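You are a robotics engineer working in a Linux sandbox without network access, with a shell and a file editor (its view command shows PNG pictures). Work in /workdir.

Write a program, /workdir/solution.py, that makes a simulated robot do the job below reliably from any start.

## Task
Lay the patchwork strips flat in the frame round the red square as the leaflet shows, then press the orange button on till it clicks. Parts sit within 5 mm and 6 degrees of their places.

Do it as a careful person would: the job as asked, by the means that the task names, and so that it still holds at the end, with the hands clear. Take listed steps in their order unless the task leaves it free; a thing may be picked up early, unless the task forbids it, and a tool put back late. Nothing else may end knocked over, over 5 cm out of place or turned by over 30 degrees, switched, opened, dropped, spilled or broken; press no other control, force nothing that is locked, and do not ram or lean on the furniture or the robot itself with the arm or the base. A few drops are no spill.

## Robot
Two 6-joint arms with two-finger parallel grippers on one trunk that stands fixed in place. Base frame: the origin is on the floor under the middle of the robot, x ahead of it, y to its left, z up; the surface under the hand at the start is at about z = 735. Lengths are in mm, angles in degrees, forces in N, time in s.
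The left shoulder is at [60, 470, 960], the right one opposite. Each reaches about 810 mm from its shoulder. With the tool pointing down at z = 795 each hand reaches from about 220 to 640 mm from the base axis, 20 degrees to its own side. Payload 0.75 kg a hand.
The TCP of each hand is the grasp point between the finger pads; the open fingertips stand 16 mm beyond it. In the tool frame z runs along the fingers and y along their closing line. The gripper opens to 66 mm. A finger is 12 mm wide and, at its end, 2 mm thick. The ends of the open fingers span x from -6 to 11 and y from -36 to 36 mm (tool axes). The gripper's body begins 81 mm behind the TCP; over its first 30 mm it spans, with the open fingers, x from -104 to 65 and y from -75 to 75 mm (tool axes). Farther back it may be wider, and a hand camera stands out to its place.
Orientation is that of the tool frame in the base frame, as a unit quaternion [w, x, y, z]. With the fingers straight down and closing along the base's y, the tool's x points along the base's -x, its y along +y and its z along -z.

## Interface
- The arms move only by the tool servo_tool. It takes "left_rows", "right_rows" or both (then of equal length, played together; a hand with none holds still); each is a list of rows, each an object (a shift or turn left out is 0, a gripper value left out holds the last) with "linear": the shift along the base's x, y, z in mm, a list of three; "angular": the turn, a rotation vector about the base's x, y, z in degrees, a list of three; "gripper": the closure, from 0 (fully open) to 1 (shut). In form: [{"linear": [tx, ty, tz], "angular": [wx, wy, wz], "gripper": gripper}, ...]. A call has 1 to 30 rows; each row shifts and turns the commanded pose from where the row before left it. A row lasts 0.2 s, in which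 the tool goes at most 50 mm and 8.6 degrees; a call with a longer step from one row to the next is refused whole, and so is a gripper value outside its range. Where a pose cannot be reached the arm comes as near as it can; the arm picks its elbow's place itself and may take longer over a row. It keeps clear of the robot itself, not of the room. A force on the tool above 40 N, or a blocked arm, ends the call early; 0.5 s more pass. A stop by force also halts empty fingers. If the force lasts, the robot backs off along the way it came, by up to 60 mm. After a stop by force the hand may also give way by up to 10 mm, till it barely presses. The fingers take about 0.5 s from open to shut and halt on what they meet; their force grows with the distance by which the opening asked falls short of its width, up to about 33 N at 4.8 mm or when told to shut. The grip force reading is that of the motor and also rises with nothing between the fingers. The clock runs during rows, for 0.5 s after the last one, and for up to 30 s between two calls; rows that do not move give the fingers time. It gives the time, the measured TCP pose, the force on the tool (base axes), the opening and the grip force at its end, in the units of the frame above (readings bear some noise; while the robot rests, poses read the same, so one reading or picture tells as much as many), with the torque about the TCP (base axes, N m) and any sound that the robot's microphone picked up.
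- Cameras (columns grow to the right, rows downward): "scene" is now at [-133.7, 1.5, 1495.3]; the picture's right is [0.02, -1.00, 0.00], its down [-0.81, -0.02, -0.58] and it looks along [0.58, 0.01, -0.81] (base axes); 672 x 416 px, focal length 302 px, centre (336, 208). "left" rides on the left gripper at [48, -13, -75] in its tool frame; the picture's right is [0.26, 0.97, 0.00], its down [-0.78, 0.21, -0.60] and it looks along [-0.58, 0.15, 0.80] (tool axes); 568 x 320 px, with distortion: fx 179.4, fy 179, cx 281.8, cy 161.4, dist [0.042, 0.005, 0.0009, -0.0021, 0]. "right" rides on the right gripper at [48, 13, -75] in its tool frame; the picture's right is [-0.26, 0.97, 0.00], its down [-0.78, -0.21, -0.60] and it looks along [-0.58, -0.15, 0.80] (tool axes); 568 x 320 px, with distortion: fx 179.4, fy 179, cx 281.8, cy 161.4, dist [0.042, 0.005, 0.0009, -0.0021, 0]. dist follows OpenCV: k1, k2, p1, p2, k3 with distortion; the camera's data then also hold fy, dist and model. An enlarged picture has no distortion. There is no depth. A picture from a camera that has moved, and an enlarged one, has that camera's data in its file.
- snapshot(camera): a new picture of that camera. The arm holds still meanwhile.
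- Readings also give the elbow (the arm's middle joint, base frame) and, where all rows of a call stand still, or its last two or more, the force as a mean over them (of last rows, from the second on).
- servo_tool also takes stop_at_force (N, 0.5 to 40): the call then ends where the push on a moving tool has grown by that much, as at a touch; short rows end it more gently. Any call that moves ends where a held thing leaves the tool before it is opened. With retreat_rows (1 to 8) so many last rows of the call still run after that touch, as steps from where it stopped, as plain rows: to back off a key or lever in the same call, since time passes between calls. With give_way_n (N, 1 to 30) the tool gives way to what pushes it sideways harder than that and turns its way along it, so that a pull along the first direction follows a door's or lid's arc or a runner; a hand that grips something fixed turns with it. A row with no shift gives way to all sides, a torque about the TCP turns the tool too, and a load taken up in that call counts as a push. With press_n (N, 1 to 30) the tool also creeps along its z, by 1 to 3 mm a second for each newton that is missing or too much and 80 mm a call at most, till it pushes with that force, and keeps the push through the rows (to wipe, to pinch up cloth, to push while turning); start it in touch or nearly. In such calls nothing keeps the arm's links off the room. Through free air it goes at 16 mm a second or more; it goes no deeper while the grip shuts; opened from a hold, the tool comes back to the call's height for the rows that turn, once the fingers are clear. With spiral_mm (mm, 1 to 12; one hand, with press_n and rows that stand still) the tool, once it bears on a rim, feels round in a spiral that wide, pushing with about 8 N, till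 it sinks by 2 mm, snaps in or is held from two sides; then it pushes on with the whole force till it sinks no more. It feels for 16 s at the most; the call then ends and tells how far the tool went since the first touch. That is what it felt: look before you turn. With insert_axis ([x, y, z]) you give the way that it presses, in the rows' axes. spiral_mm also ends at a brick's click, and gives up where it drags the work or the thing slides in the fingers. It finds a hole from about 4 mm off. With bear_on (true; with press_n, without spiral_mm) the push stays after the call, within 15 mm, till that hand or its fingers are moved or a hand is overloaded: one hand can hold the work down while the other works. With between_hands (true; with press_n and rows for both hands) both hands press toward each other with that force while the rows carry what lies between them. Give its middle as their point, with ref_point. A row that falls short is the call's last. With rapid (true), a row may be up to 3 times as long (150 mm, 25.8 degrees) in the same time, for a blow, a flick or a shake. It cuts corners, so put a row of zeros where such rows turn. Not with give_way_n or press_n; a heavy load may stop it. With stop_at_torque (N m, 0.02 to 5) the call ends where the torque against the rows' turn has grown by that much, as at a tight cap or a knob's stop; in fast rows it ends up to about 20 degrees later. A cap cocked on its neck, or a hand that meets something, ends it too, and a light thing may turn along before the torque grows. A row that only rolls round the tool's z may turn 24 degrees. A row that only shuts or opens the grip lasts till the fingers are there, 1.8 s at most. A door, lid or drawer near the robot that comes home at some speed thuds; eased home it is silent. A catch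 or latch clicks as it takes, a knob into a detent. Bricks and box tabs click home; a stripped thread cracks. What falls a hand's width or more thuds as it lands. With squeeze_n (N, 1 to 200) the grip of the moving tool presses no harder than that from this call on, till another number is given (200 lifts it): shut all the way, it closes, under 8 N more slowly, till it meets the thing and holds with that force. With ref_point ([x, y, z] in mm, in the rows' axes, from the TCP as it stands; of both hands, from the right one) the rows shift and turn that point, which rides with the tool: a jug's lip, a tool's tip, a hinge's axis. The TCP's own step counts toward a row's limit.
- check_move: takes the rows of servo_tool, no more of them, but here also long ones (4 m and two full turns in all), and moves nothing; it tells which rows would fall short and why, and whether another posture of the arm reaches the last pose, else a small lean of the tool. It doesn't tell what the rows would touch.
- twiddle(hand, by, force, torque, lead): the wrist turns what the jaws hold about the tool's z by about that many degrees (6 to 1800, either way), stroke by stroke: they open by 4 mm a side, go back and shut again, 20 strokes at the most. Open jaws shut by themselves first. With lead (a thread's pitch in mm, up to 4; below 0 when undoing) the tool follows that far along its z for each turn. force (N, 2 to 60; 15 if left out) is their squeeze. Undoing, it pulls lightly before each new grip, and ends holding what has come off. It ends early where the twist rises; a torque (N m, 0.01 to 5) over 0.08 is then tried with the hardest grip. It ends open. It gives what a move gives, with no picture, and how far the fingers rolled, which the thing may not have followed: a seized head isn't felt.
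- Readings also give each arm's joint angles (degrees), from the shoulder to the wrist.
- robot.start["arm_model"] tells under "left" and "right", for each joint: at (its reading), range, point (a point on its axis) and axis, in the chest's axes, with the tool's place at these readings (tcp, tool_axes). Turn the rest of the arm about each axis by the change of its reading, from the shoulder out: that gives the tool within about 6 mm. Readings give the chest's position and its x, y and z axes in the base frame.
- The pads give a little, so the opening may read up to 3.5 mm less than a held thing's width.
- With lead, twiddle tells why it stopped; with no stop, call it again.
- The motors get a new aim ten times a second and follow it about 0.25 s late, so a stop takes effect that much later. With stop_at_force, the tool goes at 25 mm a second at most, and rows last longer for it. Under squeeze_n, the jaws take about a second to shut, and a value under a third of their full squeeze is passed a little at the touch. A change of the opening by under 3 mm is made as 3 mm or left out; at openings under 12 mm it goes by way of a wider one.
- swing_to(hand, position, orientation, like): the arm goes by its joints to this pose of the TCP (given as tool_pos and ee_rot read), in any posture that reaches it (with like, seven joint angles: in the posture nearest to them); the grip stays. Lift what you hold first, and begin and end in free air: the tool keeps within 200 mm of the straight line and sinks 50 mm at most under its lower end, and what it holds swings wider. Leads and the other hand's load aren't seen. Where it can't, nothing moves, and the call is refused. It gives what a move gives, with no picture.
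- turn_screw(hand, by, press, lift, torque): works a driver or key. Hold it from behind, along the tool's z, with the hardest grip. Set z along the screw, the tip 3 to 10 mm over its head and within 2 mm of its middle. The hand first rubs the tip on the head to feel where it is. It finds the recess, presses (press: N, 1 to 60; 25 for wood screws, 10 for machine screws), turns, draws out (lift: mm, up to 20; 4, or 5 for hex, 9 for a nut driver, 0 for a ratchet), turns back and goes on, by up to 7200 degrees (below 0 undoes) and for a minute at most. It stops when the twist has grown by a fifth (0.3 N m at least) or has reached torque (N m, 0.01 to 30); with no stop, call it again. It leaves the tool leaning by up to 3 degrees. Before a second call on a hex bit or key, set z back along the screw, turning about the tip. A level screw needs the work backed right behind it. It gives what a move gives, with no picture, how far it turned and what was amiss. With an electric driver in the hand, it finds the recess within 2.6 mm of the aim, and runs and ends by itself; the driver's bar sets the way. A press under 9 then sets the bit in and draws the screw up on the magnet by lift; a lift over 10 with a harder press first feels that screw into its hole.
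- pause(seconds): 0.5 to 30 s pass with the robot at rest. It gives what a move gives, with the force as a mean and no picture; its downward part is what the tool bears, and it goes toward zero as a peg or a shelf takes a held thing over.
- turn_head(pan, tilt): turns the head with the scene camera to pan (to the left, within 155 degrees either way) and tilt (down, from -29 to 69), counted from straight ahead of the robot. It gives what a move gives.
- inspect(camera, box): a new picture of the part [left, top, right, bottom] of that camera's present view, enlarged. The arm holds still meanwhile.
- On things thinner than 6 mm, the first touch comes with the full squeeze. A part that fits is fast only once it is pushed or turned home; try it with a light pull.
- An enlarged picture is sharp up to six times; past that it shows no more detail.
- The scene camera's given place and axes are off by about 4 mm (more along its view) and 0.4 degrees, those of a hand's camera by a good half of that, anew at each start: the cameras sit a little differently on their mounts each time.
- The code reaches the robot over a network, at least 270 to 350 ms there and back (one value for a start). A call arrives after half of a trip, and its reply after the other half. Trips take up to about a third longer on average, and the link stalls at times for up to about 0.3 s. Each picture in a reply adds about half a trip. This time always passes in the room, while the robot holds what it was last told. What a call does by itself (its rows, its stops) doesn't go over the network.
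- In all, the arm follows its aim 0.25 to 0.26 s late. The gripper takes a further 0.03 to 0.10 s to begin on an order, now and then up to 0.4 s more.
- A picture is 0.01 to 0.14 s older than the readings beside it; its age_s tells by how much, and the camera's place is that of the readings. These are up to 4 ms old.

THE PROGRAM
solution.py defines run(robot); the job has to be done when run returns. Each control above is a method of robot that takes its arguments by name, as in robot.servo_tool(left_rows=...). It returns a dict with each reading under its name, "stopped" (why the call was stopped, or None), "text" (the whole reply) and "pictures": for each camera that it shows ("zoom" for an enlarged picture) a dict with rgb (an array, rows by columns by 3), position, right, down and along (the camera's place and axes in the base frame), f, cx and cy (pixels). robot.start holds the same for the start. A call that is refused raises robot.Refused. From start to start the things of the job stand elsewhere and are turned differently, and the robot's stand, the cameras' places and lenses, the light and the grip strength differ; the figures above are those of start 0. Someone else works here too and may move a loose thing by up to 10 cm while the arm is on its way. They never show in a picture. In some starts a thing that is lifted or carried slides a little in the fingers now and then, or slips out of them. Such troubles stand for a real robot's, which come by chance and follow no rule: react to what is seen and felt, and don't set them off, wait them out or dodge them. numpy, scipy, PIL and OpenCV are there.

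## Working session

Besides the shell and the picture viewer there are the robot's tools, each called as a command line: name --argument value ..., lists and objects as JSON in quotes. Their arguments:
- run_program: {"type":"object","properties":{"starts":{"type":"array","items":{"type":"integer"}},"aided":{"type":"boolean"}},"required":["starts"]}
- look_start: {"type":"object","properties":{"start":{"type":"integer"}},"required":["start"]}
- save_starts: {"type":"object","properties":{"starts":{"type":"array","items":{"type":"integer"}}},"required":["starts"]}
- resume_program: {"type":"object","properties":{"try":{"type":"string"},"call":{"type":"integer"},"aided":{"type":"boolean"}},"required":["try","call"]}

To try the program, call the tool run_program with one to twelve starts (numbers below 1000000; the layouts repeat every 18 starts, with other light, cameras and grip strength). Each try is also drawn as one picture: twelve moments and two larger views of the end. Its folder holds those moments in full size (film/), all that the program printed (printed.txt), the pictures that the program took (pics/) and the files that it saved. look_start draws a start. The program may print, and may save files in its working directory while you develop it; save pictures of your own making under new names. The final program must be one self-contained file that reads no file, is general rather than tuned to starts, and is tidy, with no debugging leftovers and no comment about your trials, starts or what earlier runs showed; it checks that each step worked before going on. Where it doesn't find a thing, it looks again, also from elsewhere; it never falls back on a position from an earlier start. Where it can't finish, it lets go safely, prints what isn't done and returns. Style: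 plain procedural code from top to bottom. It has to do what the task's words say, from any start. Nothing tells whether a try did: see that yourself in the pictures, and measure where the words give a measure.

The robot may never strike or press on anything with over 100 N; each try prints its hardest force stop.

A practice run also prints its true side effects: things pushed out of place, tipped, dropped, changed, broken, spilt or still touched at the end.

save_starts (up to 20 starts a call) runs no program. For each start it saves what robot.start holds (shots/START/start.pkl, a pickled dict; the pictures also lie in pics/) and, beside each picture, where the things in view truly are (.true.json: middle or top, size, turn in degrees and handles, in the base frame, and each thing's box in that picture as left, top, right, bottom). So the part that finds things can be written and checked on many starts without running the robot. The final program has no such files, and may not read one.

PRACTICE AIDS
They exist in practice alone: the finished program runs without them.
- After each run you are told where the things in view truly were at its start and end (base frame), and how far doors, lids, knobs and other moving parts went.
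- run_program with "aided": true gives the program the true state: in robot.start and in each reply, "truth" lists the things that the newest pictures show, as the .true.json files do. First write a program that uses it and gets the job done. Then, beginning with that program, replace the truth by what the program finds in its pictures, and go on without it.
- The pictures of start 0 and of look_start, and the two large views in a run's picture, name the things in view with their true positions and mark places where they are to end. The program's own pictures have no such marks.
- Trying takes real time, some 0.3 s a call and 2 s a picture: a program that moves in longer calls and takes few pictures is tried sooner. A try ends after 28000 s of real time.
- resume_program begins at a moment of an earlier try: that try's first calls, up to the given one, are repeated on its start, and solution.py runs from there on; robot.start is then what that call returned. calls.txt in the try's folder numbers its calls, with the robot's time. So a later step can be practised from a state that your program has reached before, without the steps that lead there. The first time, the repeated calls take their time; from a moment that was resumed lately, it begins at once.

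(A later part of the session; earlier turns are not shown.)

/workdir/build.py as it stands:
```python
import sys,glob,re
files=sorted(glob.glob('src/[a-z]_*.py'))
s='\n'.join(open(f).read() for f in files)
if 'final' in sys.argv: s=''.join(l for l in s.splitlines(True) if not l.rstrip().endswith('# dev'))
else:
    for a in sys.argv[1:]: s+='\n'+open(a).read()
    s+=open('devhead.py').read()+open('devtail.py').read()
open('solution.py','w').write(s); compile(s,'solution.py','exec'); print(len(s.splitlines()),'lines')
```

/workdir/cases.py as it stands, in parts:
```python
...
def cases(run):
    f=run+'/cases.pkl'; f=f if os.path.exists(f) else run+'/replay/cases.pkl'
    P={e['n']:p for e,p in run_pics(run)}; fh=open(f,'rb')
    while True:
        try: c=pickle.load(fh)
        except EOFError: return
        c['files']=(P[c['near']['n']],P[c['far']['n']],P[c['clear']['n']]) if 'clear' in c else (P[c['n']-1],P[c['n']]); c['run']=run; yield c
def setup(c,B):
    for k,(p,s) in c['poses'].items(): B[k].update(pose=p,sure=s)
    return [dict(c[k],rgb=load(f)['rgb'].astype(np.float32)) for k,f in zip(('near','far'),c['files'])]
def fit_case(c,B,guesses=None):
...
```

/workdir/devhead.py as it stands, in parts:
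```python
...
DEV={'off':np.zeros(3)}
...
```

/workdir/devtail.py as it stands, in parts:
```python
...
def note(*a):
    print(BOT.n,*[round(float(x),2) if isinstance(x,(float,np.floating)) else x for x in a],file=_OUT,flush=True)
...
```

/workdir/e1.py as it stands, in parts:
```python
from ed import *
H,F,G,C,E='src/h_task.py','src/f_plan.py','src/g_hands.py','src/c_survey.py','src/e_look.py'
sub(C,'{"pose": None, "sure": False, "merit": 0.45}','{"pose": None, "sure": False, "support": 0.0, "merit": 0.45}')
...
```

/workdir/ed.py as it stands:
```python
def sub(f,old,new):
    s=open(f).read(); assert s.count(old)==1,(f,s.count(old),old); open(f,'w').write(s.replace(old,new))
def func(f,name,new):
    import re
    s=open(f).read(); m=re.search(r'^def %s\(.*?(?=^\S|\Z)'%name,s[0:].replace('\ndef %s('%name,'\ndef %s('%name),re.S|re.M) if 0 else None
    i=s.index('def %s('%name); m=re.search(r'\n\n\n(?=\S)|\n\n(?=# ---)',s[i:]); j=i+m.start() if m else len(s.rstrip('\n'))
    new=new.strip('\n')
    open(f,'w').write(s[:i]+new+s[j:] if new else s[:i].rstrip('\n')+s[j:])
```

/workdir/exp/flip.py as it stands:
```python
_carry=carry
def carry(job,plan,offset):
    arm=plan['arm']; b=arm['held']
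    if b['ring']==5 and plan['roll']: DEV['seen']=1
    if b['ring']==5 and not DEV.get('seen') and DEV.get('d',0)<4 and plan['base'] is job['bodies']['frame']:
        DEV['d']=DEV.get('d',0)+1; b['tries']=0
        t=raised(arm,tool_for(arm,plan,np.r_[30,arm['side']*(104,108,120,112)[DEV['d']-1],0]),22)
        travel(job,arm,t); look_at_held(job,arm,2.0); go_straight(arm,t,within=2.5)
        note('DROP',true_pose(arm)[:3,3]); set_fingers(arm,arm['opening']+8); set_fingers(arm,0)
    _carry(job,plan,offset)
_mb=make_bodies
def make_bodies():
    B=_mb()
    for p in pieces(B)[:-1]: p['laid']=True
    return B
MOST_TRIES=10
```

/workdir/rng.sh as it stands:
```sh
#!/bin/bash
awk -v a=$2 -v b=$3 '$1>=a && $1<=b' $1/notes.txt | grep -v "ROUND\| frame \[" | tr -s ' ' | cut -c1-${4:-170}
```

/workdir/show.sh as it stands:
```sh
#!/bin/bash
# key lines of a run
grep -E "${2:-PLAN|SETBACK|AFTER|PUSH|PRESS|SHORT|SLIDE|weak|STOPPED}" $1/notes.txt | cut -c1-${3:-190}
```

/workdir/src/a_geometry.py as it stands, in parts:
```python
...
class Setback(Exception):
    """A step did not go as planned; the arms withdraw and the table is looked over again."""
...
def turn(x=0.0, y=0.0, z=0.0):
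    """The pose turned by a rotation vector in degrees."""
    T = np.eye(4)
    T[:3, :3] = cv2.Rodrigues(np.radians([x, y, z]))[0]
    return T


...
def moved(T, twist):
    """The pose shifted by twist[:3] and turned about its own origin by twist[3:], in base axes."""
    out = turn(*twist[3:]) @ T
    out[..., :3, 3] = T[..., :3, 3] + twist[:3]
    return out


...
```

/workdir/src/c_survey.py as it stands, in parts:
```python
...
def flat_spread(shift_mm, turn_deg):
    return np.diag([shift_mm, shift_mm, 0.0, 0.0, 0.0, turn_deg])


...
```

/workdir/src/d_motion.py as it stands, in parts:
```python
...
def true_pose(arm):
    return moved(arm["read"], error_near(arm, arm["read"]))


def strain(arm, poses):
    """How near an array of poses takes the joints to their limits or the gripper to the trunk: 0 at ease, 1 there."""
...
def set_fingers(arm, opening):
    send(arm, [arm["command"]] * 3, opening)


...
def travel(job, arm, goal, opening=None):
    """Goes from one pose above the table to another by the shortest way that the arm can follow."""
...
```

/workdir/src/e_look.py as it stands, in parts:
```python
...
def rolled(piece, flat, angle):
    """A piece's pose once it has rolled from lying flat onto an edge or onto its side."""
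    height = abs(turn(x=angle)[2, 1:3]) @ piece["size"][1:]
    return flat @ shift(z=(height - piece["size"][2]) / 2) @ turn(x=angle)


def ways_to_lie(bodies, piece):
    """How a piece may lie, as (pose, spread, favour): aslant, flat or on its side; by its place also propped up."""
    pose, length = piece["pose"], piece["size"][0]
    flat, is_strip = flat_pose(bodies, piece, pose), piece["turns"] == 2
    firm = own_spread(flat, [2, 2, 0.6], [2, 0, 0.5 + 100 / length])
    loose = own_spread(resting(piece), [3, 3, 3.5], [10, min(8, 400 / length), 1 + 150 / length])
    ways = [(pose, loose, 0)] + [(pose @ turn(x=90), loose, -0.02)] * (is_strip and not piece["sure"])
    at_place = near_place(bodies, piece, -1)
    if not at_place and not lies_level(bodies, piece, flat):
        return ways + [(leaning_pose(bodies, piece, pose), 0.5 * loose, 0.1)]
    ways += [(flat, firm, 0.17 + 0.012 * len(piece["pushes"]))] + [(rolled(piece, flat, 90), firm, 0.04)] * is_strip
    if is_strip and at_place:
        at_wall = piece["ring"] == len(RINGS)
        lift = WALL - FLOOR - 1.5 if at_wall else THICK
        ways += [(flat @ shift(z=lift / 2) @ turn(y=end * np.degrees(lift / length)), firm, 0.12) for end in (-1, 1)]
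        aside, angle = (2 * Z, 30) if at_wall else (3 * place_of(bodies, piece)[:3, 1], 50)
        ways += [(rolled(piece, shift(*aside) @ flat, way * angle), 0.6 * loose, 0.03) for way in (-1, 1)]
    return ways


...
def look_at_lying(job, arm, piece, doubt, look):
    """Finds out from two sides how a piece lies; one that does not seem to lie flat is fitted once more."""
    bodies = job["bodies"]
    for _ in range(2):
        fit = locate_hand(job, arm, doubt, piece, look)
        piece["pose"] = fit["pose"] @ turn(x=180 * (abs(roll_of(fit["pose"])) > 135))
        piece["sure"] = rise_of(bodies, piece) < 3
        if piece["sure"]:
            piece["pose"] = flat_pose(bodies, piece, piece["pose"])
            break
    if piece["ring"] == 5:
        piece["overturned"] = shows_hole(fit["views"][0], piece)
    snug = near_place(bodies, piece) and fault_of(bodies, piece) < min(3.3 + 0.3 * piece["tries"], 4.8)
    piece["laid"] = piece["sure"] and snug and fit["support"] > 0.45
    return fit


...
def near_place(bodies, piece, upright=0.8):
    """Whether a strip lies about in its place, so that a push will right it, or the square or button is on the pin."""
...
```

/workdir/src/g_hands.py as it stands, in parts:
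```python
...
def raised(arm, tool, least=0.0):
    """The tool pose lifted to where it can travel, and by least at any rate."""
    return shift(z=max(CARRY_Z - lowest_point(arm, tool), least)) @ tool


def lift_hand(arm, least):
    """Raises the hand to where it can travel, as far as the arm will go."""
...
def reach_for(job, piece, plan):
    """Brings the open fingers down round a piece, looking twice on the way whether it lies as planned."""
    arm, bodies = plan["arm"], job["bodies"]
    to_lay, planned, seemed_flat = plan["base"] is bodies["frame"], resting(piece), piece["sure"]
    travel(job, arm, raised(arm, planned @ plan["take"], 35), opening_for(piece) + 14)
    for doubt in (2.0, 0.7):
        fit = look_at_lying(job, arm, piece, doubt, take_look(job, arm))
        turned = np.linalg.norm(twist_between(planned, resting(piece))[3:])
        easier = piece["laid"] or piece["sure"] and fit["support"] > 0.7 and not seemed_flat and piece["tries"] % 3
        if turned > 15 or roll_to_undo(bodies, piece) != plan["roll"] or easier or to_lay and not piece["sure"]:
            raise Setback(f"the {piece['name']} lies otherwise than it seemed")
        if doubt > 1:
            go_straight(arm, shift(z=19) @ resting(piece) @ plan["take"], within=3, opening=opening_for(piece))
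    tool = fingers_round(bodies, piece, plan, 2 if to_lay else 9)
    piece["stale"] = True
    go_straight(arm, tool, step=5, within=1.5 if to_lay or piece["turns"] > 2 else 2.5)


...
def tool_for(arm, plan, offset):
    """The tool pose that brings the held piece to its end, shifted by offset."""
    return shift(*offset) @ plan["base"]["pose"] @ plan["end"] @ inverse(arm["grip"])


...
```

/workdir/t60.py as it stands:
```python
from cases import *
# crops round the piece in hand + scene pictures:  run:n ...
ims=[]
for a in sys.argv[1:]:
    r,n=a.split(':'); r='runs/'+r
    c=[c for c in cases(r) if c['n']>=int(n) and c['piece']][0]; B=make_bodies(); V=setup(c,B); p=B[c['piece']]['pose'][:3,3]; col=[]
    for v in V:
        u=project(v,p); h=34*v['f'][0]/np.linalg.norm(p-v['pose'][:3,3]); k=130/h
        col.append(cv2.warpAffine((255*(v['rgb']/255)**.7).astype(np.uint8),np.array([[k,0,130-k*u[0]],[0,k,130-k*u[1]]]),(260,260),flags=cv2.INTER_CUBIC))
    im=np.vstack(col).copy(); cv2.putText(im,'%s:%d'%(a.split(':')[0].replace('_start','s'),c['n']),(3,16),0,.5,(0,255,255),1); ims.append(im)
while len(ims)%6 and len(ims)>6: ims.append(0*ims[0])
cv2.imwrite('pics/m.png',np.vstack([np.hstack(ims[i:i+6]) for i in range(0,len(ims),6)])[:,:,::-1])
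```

```bash
cd /workdir && ./show.sh runs/037_start53 "DROP|UNWIND|found or|PLAN|shut|SETB|AFTER|PRESS|STAND|down|SHORT|travel [0-9]+ [1-9]" 150 | head -50
```

```text
35 PLAN orange button left frame cost 0.2 direct 0.2 grip [ 6.1  0.  14. ] slant 0 roll 0 [412.4  -8.8]
44   shut 23.6 depth 10.49
49 DROP [444.  100.7 806.2]
52 SETBACK the orange button slipped out
57   found orange button [442.6 138.2 748. ] True 0.72 [1.1] 
57 PLAN orange button left frame cost 1.66 direct 1.66 grip [ 3. 60. 14.] slant 0 roll 0 [412.4  -9. ]
60 SETBACK the orange button lies otherwise than it seemed
65 PLAN orange button left mat cost 5.4 direct inf grip [ -0. -90.  21.] slant 0 roll 180 [371.3  14.7]
74   shut 23.2 depth 9.2
83 SHORT ["rm can: row 2 (row 2: the arm would meet the robot's body; short by 4.0 mm and 0.0 degrees)"]
83    > down think [-41.6  23.3  18.7] F [-2.8  7.2  5.1]
89 AFTER orange button False True 0.32
94   found orange button [371.3  15.3 771. ] True 0.62 [0.8] 
94 PLAN orange button right frame cost 0.18 direct 0.18 grip [ -4.6 180.    7. ] slant 0 roll 0 [412.4  -9.1]
103   shut 23.6 depth 11.81
182 SETBACK the orange button does not go onto the pin
192   found orange button [368.6  15.6 771. ] False 0.6 [0.8] 
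192 PLAN orange button right mat cost 4.91 direct inf grip [ -4.6 180.    7. ] slant 0 roll 0 [ 420.5 -170.5]
201   shut 23.6 depth 10.31
211    > down think [   7.4 -161.9  -21. ] F [-4.9 -3.  -0.1]
216 AFTER orange button False True 0.42
221   found orange button [ 421.6 -164.   748. ] False 0.33 [0.5] 
221 PLAN orange button right mat cost 4.71 direct inf grip [  -1.5 -120.     0. ] slant 0 roll 0 [ 515.3 -195.4]
230   shut 22.9 depth 11.22
238    > down think [ 103.5 -185.2  -20.3] F [-4.3 -3.   0.8]
243 AFTER orange button False True 0.44
248   found orange button [ 516.7 -196.   748. ] True 0.63 [0.9] 
248 PLAN orange button right frame cost 1.69 direct 1.69 grip [ 4. 30.  7.] slant 0 roll 0 [412.5  -9. ]
258   shut 23.9 depth 10.13
329 PRESS 14 0 [406.5  -8.  785.6]
331 PRESS 19 0 [406.9  -7.4 785.6]
333 PRESS 24 0 [406.3  -6.7 785.1]
335 PRESS 29 0 [405.8  -5.9 783.5]
343 AFTER orange button False [ 8.3 -4.7  4.7  0. ] 0.48
346   found orange button [408.5  -1.8 775. ] False 0.5 [0.7] 
346 PLAN orange button left mat cost 5.28 direct inf grip [ 5.2 30.  14. ] slant 0 roll 0 [415.5 156.2]
349 SETBACK the orange button lies otherwise than it seemed
354 PLAN orange button left frame cost 2.48 direct 2.48 grip [  -3.7 -120.    21. ] slant 0 roll 0 [412.5  -9.1]
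364   shut 13.3 depth 8.66
442 SETBACK the orange button does not go onto the pin
452   found orange button [408.3  18.7 771. ] True 0.83 [1.2] 
452 PLAN orange button left frame cost 3.74 direct 3.74 grip [ 3. 60. 14.] slant 0 roll 0 [412.4  -9.7]
455 SETBACK the orange button lies otherwise than it seemed
460 PLAN orange button right mat cost 10.75 direct inf grip [ -0. -90.  21.] slant 0 roll 180 [371.2 -33.4]
469   shut 24.3 depth 14.49
477 SHORT ["arm can: row 2 (row 2: the arm would meet the robot's body; short by 3.0 mm and 0.0 degrees)"]
477    > down think [-42.2 -24.3  18.1] F [-1.   0.5  2.8]
483 AFTER orange button False True 0.31
488   found orange button [368.2 -36.7 771. ] False 0.57 [0.8] 
```

```bash
cd /workdir && python3 t60.py 037_start53:78 037_start53:81 037_start53:86 037_start53:96 037_start53:356 037_start53:480; ./rng.sh runs/037_start53 83 89 220;  ./rng.sh runs/037_start53 95 101 220
```

```text
83 SHORT ["rm can: row 2 (row 2: the arm would meet the robot's body; short by 4.0 mm and 0.0 degrees)"]
83 miss [-0.3 -0.5 12.7 -0.1 0.1 -0. ] 5.1
83 > down think [-41.6 23.3 18.7] F [-2.8 7.2 5.1]
89 look [ 1.1 -0.1 -0.8 0. -0.1 0.1] marks 0.59/227 fing 0.50/6 piece 0.32/20 0.00/0 g 1 [0.25, 0.32] [ 1.6 1.6 -18.1 0.1 -89.8 0. ] 
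89 AFTER orange button False True 0.32
97 look [ 2.5 0.3 -2.6 0.3 -0.7 -0.3] marks 0.83/189 fing 0.60/15 piece 0.45/18 0.00/0 g 1 [0.46, 0.45] [-3.2 0.1 0.1 0.1 0. -0.1] 
98 miss [ 0.2 1. -2.5 0.3 0.4 -0. ] -2.2
100 look [-0.2 -0.1 0.1 0.1 -0.1 0. ] marks 0.84/156 fing 0.40/2 piece 0.42/18 0.00/0 g 1 [0.44, 0.42] [-0.8 0.1 0. -0. 0. -0.2] 
101 miss [-0.8 0.3 -2.3 0.1 0.2 0.1] -0.8
```

View /workdir/pics/m.png

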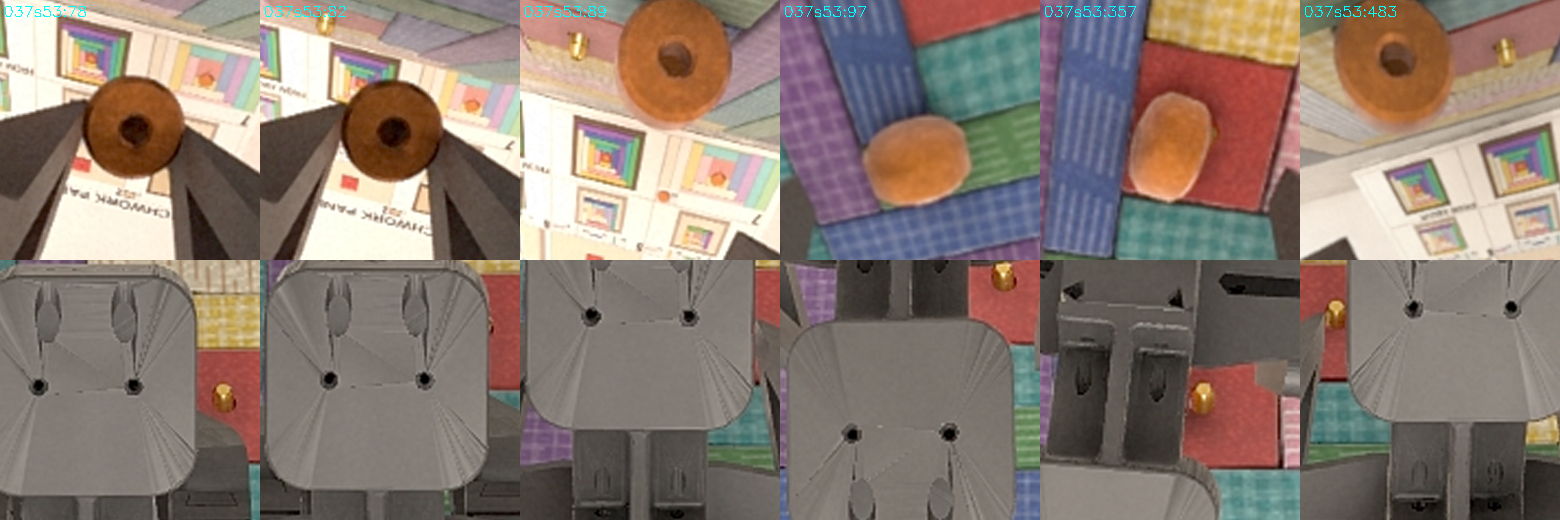

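```bash
cd /workdir && python3 - <<'E'
from ed import *
sub('src/e_look.py','''    at_place = near_place(bodies, piece, -1)
    if not at_place and''','''    if piece["ring"] == 5:
        ways += [(rolled(piece, flat @ turn(z=yaw), 90), flat_spread(3, 10), 0) for yaw in range(0, 360, 30)]
    at_place = near_place(bodies, piece, -1)
    if not at_place and''')
E
python3 build.py exp/flip.py
cat > t62.py <<'E'
from cases import *
for r in sorted(glob.glob('runs/02[67]_*')+glob.glob('runs/03[02]_*')):
    o=[]; last=0
    for c in cases(r):
        if c['piece']=='orange button' and not c['held'] and c['n']!=last:
            last=c['n']; B=make_bodies(); setup(c,B); W=ways_to_lie(B,B['orange button']); F=fit_case(c,B,W)
            m=np.array([f['support']+.5*f['marks']+f['favour'] for f in F]); o.append(round(float(np.r_[m[:1],m[13:]].max()-m[1:13].max()),2))
    print(r[5:],min(o),end=' | ',flush=True)
E
(OMP_NUM_THREADS=1 nohup python3 t62.py > o1.txt 2>&1 &)
```

```text
2158 lines
```

resume_program --try "032_start53" --call 719 --aided true

```text
start 53: the program ran to its end; ended at 1925 s after 188 calls; force stops 0; side effects: none; picture: runs/038_start53/film.png
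truly, at the start (base frame, mm): patchwork frame middle [510.0, -10.0, 755.0], turned -90.0 degrees; red centre square middle [407.0, -189.0, 749.0], turned -91.0 degrees; yellow patchwork strip middle [334.0, 369.0, 749.0], turned 54.0 degrees; pink patchwork strip middle [280.0, -148.0, 745.0], turned -89.0 degrees; teal patchwork strip middle [548.0, 364.0, 749.0], turned -92.0 degrees; blue patchwork strip middle [654.0, 222.0, 749.0], turned -97.0 degrees; cream patchwork strip middle [607.0, -409.0, 749.0], turned 72.0 degrees; yellow patchwork strip middle [441.0, 448.0, 743.0], turned -178.0 degrees; green patchwork strip middle [385.0, -361.0, 749.0], turned -85.0 degrees; purple patchwork strip middle [513.0, -220.0, 749.0], turned -88.0 degrees; pink patchwork strip middle [325.0, 263.0, 749.0], turned -93.0 degrees; white patchwork strip middle [316.0, -293.0, 749.0], turned -88.0 degrees; blue patchwork strip middle [612.0, 324.0, 749.0], turned -90.0 degrees; teal patchwork strip middle [546.0, 220.0, 749.0], turned -90.0 degrees; yellow patchwork strip middle [434.0, -334.0, 749.0], turned -89.0 degrees; cream patchwork strip middle [487.0, 304.0, 749.0], turned -89.0 degrees
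truly, at the end (base frame, mm): patchwork frame middle [411.0, -11.0, 755.0], turned -90.0 degrees; red centre square middle [410.0, -12.0, 756.0], turned -180.0 degrees; yellow patchwork strip middle [440.0, -12.0, 756.0], turned 90.0 degrees; pink patchwork strip middle [420.0, -42.0, 756.0], turned 180.0 degrees; teal patchwork strip middle [380.0, -22.0, 756.0], turned -90.0 degrees; blue patchwork strip middle [410.0, 19.0, 756.0], turned 180.0 degrees; cream patchwork strip middle [460.0, -12.0, 756.0], turned 90.0 degrees; yellow patchwork strip middle [421.0, -61.0, 756.0], turned 0.0 degrees; green patchwork strip middle [361.0, -21.0, 756.0], turned 90.0 degrees; purple patchwork strip middle [411.0, 38.0, 756.0], turned 180.0 degrees; pink patchwork strip middle [480.0, -11.0, 756.0], turned 90.0 degrees; white patchwork strip middle [421.0, -81.0, 756.0], turned 0.0 degrees; blue patchwork strip middle [341.0, -21.0, 756.0], turned -90.0 degrees; teal patchwork strip middle [411.0, 58.0, 756.0], turned 0.0 degrees; yellow patchwork strip middle [501.0, -12.0, 756.0], turned 90.0 degrees; cream patchwork strip middle [421.0, -101.0, 756.0], turned 0.0 degrees
Looking again: the orange button slipped out
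Looking again: the orange button lies otherwise than it seemed
Looking again: the table does not look as it did
Looking again: the orange button lies otherwise than it seemed
Looking again: the orange button lies otherwise than it seemed
Looking again: the orange button lies otherwise than it seemed
Looking again: the orange button lies otherwise than it seemed
Done: the strips lie in the frame and the button has clicked on.
calls 188 real 333 cpu 98
```

```bash
cd /workdir && ./show.sh runs/038_start53 "DROP|UNWIND|found or|PLAN|shut|SETB|AFTER|PRESS|STAND|down|SHORT|travel [0-9]+ [1-9]" 150 | head -50; cat o1.txt
```

```text
35 PLAN orange button left frame cost 0.21 direct 0.21 grip [  3. -60.  14.] slant 0 roll 0 [412.6  -8.8]
43   shut 23.9 depth 9.49
48 DROP [444.4  98.9 806.6]
51 SETBACK the orange button slipped out
56   found orange button [449.3 138.3 748. ] True 0.66 [1.] 
56 PLAN orange button left frame cost 1.69 direct 1.69 grip [ 3. 60. 14.] slant 0 roll 0 [412.6  -9.1]
59 SETBACK the orange button lies otherwise than it seemed
64 PLAN orange button left mat cost 5.55 direct inf grip [ -0. -90.  21.] slant 0 roll 180 [371.4  14.7]
75   shut 23.6 depth 12.11
82 SETBACK the table does not look as it did
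85 SHORT ["rm can: row 6 (row 6: the arm would meet the robot's body; short by 5.0 mm and 0.0 degrees)"]
92   found orange button [372.9  11.8 771. ] True 0.74 [1.] 
92 PLAN orange button right frame cost 0.16 direct 0.16 grip [ -4.6 180.    7. ] slant 0 roll 0 [412.6  -9.1]
95 SETBACK the orange button lies otherwise than it seemed
100   found orange button [372.9  11.8 771. ] True 0.74 [1.] 
100 PLAN orange button right frame cost 0.05 direct 0.05 grip [ -4.6 180.    7. ] slant 0 roll 0 [412.6  -9.1]
103 SETBACK the orange button lies otherwise than it seemed
108   found orange button [372.9  11.8 771. ] True 0.75 [1.] 
108 PLAN orange button right frame cost 0.19 direct 0.19 grip [ -6.1 180.   14. ] slant 0 roll 0 [412.6  -9.1]
111 SETBACK the orange button lies otherwise than it seemed
116   found orange button [372.9  11.8 771. ] True 0.75 [1.] 
116 PLAN orange button right frame cost 0.5 direct 0.5 grip [ -6.1 180.   14. ] slant 0 roll 0 [412.6  -9.1]
119 SETBACK the orange button lies otherwise than it seemed
124 PLAN orange button right mat cost 5.14 direct inf grip [ -0. -90.   0.] slant 0 roll 90.0 [ 426. -169.]
134   shut 23.6 depth 16.85
142    > down think [  13.9 -158.8  -18.7] F [-3.  -0.2  1. ]
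148 AFTER orange button False True 0.84
153 PLAN orange button right frame cost 0.09 direct 0.09 grip [ -4. 150.   7.] slant 0 roll 0 [412.6  -9.1]
163   shut 23.8 depth 9.83
177 PRESS 14 1 [409.7 -14.3 785.8]
185 AFTER orange button True [-0.  -0.3  0.3  0. ] 0.74
026_start11 0.32 | 026_start14 0.38 | 026_start15 0.2 | 026_start18 0.39 | 026_start19 0.35 | 026_start21 0.39 | 026_start24 0.33 | 026_start28 0.34 | 026_start29 0.4 | 026_start4 0.35 | 026_start7 0.14 | 026_start9 0.36 | 027_start112 0.43 | 027_start20 0.33 | 027_start223 0.17 | 027_start26 0.44 | 027_start30 0.45 | 027_start31 0.33 | 027_start333 0.42 | 027_start34 0.35 | 027_start35 0.28 | 027_start41 0.26 | 027_start460 0.38 | 027_start5072 0.38 | 030_start36 0.42 | 030_start37 0.33 | 030_start39 0.45 | 030_start40 0.4 | 030_start42 0.36 | 030_start43 0.19 | 030_start45 0.35 | 030_start47 0.16 | 030_start48 0.24 | 030_start50 0.41 | 030_start53 0.18 | 030_start64 0.41 | 032_start45 0.22 | 032_start53 0.41 | 032_start55 0.48 | 032_start56 0.29 | 032_start57 0.4 | 032_start60 0.38 | 032_start62 0.31 | 032_start67 0.36 | 032_start68 0.17 | 032_start69 0.17 | 032_start70 0.3 | 032_start71 0.35 | 
```

```bash
cd /workdir && python3 - <<'E'
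from ed import *
sub('src/g_hands.py','''            raise Setback(f"the {piece['name']} lies otherwise than it seemed")''','''            piece["stale"] = fit["support"] < 0.45
            raise Setback(f"the {piece['name']} lies otherwise than it seemed")''')
E
echo "MOST_TRIES=0" > exp/none.py; python3 build.py exp/none.py
```

```text
2144 lines
```

resume_program --try "034_start8" --call 252 --aided true

```text
start 8: the program ran to its end; ended at 607 s after 38 calls; force stops 0; side effects: none; picture: runs/039_start8/film.png
truly, at the start (base frame, mm): patchwork frame middle [512.0, -20.0, 755.0], turned -90.0 degrees; red centre square middle [349.0, -39.0, 749.0], turned -84.0 degrees; yellow patchwork strip middle [481.0, 150.0, 749.0], turned -93.0 degrees; pink patchwork strip middle [299.0, -207.0, 749.0], turned 105.0 degrees; teal patchwork strip middle [443.0, 416.0, 749.0], turned -110.0 degrees; blue patchwork strip middle [609.0, 171.0, 749.0], turned -87.0 degrees; cream patchwork strip middle [387.0, -445.0, 749.0], turned -77.0 degrees; yellow patchwork strip middle [349.0, 431.0, 748.0], turned 95.0 degrees; green patchwork strip middle [571.0, -446.0, 749.0], turned -69.0 degrees; purple patchwork strip middle [487.0, -203.0, 749.0], turned 43.0 degrees; pink patchwork strip middle [336.0, 149.0, 749.0], turned -106.0 degrees; white patchwork strip middle [361.0, -241.0, 749.0], turned -89.0 degrees; blue patchwork strip middle [610.0, 345.0, 749.0], turned 67.0 degrees; teal patchwork strip middle [547.0, 211.0, 749.0], turned -90.0 degrees; yellow patchwork strip middle [333.0, -447.0, 749.0], turned -84.0 degrees; cream patchwork strip middle [487.0, 294.0, 749.0], turned -89.0 degrees
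truly, at the end (base frame, mm): patchwork frame middle [512.0, -20.0, 755.0], turned -90.0 degrees; red centre square middle [512.0, -20.0, 756.0], turned 179.0 degrees; yellow patchwork strip middle [481.0, 150.0, 749.0], turned -93.0 degrees; pink patchwork strip middle [299.0, -207.0, 749.0], turned 105.0 degrees; teal patchwork strip middle [443.0, 416.0, 749.0], turned -110.0 degrees; blue patchwork strip middle [609.0, 171.0, 749.0], turned -87.0 degrees; cream patchwork strip middle [387.0, -445.0, 749.0], turned -77.0 degrees; yellow patchwork strip middle [349.0, 431.0, 748.0], turned 95.0 degrees; green patchwork strip middle [571.0, -446.0, 749.0], turned -69.0 degrees; purple patchwork strip middle [487.0, -203.0, 749.0], turned 43.0 degrees; pink patchwork strip middle [336.0, 149.0, 749.0], turned -106.0 degrees; white patchwork strip middle [361.0, -241.0, 749.0], turned -89.0 degrees; blue patchwork strip middle [610.0, 345.0, 749.0], turned 67.0 degrees; teal patchwork strip middle [547.0, 211.0, 749.0], turned -90.0 degrees; yellow patchwork strip middle [333.0, -447.0, 749.0], turned -84.0 degrees; cream patchwork strip middle [487.0, 294.0, 749.0], turned -89.0 degrees
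Not done. Not in place: red square, yellow 40 mm strip, pink 60 mm strip, teal 60 mm strip, blue 80 mm strip, cream 80 mm strip, yellow 100 mm strip, green 100 mm strip, purple 120 mm strip, pink 120 mm strip, white 140 mm strip, blue 140 mm strip, teal 160 mm strip, yellow 160 mm strip, cream 180 mm strip, purple 180 mm strip, green 200 mm strip, orange button
calls 38 real 164 cpu 16
```

```bash
cd /workdir && ./show.sh runs/039_start8 "UNWIND|SETB|SHORT|mount|look" 150 | head; cat > exp/drops.py <<'E'
_carry=carry
def carry(job,plan,offset):
    arm=plan['arm']; b=arm['held']
    r=DEV.setdefault('rng',np.random.default_rng(int(abs(job['scene']['pose'][:3,3]).sum()*1000)))
    if plan['base'] is job['bodies']['frame'] and not b.get('dropped') and r.random()<0.25:
        b['dropped']=True
        goal=raised(arm,tool_for(arm,plan,offset),20); back=(true_pose(arm)-goal)[:3,3]*[1,1,0]; k=r.uniform(0,.4)
        t=moved(goal,np.r_[k*back,0,0,r.normal()*k*80])
        travel(job,arm,t if strain(arm,t[None])[0]<1 else goal)
        note('DROP',b['name'],k); set_fingers(arm,arm['opening']+8); lift_hand(arm,25); set_fingers(arm,0)
    _carry(job,plan,offset)
E
python3 build.py exp/drops.py
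```

```text
4 SHORT ['arm can: row 1 (row 1: joint 4, 6 at its end (1 is at the shoulder); short by 22.0 mm and 2.0 degrees)']
10 SHORT ['arm can: row 1 (row 1: joint 4, 6 at its end (1 is at the shoulder); short by 21.0 mm and 2.0 degrees)']
10 UNWIND [0.4, -28.6, 0.0, 112.4, -175.3, -93.7, -175.1]
20 mount [0.6 0.7 1.9] 0.91
22     look [ 0.9 -4.1  1.1 -0.  -2.1 -3. ] marks 0.74/245 fing 0.66/22
24     look [-0.1 -0.1 -0.   0.   0.   0.1] marks 0.78/243 fing 0.61/22
32 mount [-1.8 -2.2  2. ] 0.93
34     look [ 4.2 -1.9  0.2  1.5  0.6 -1.5] marks 0.68/124 fing 0.67/21
36     look [-0.  -0.1 -0.1  0.   0.   0. ] marks 0.67/125 fing 0.63/23
2154 lines
```

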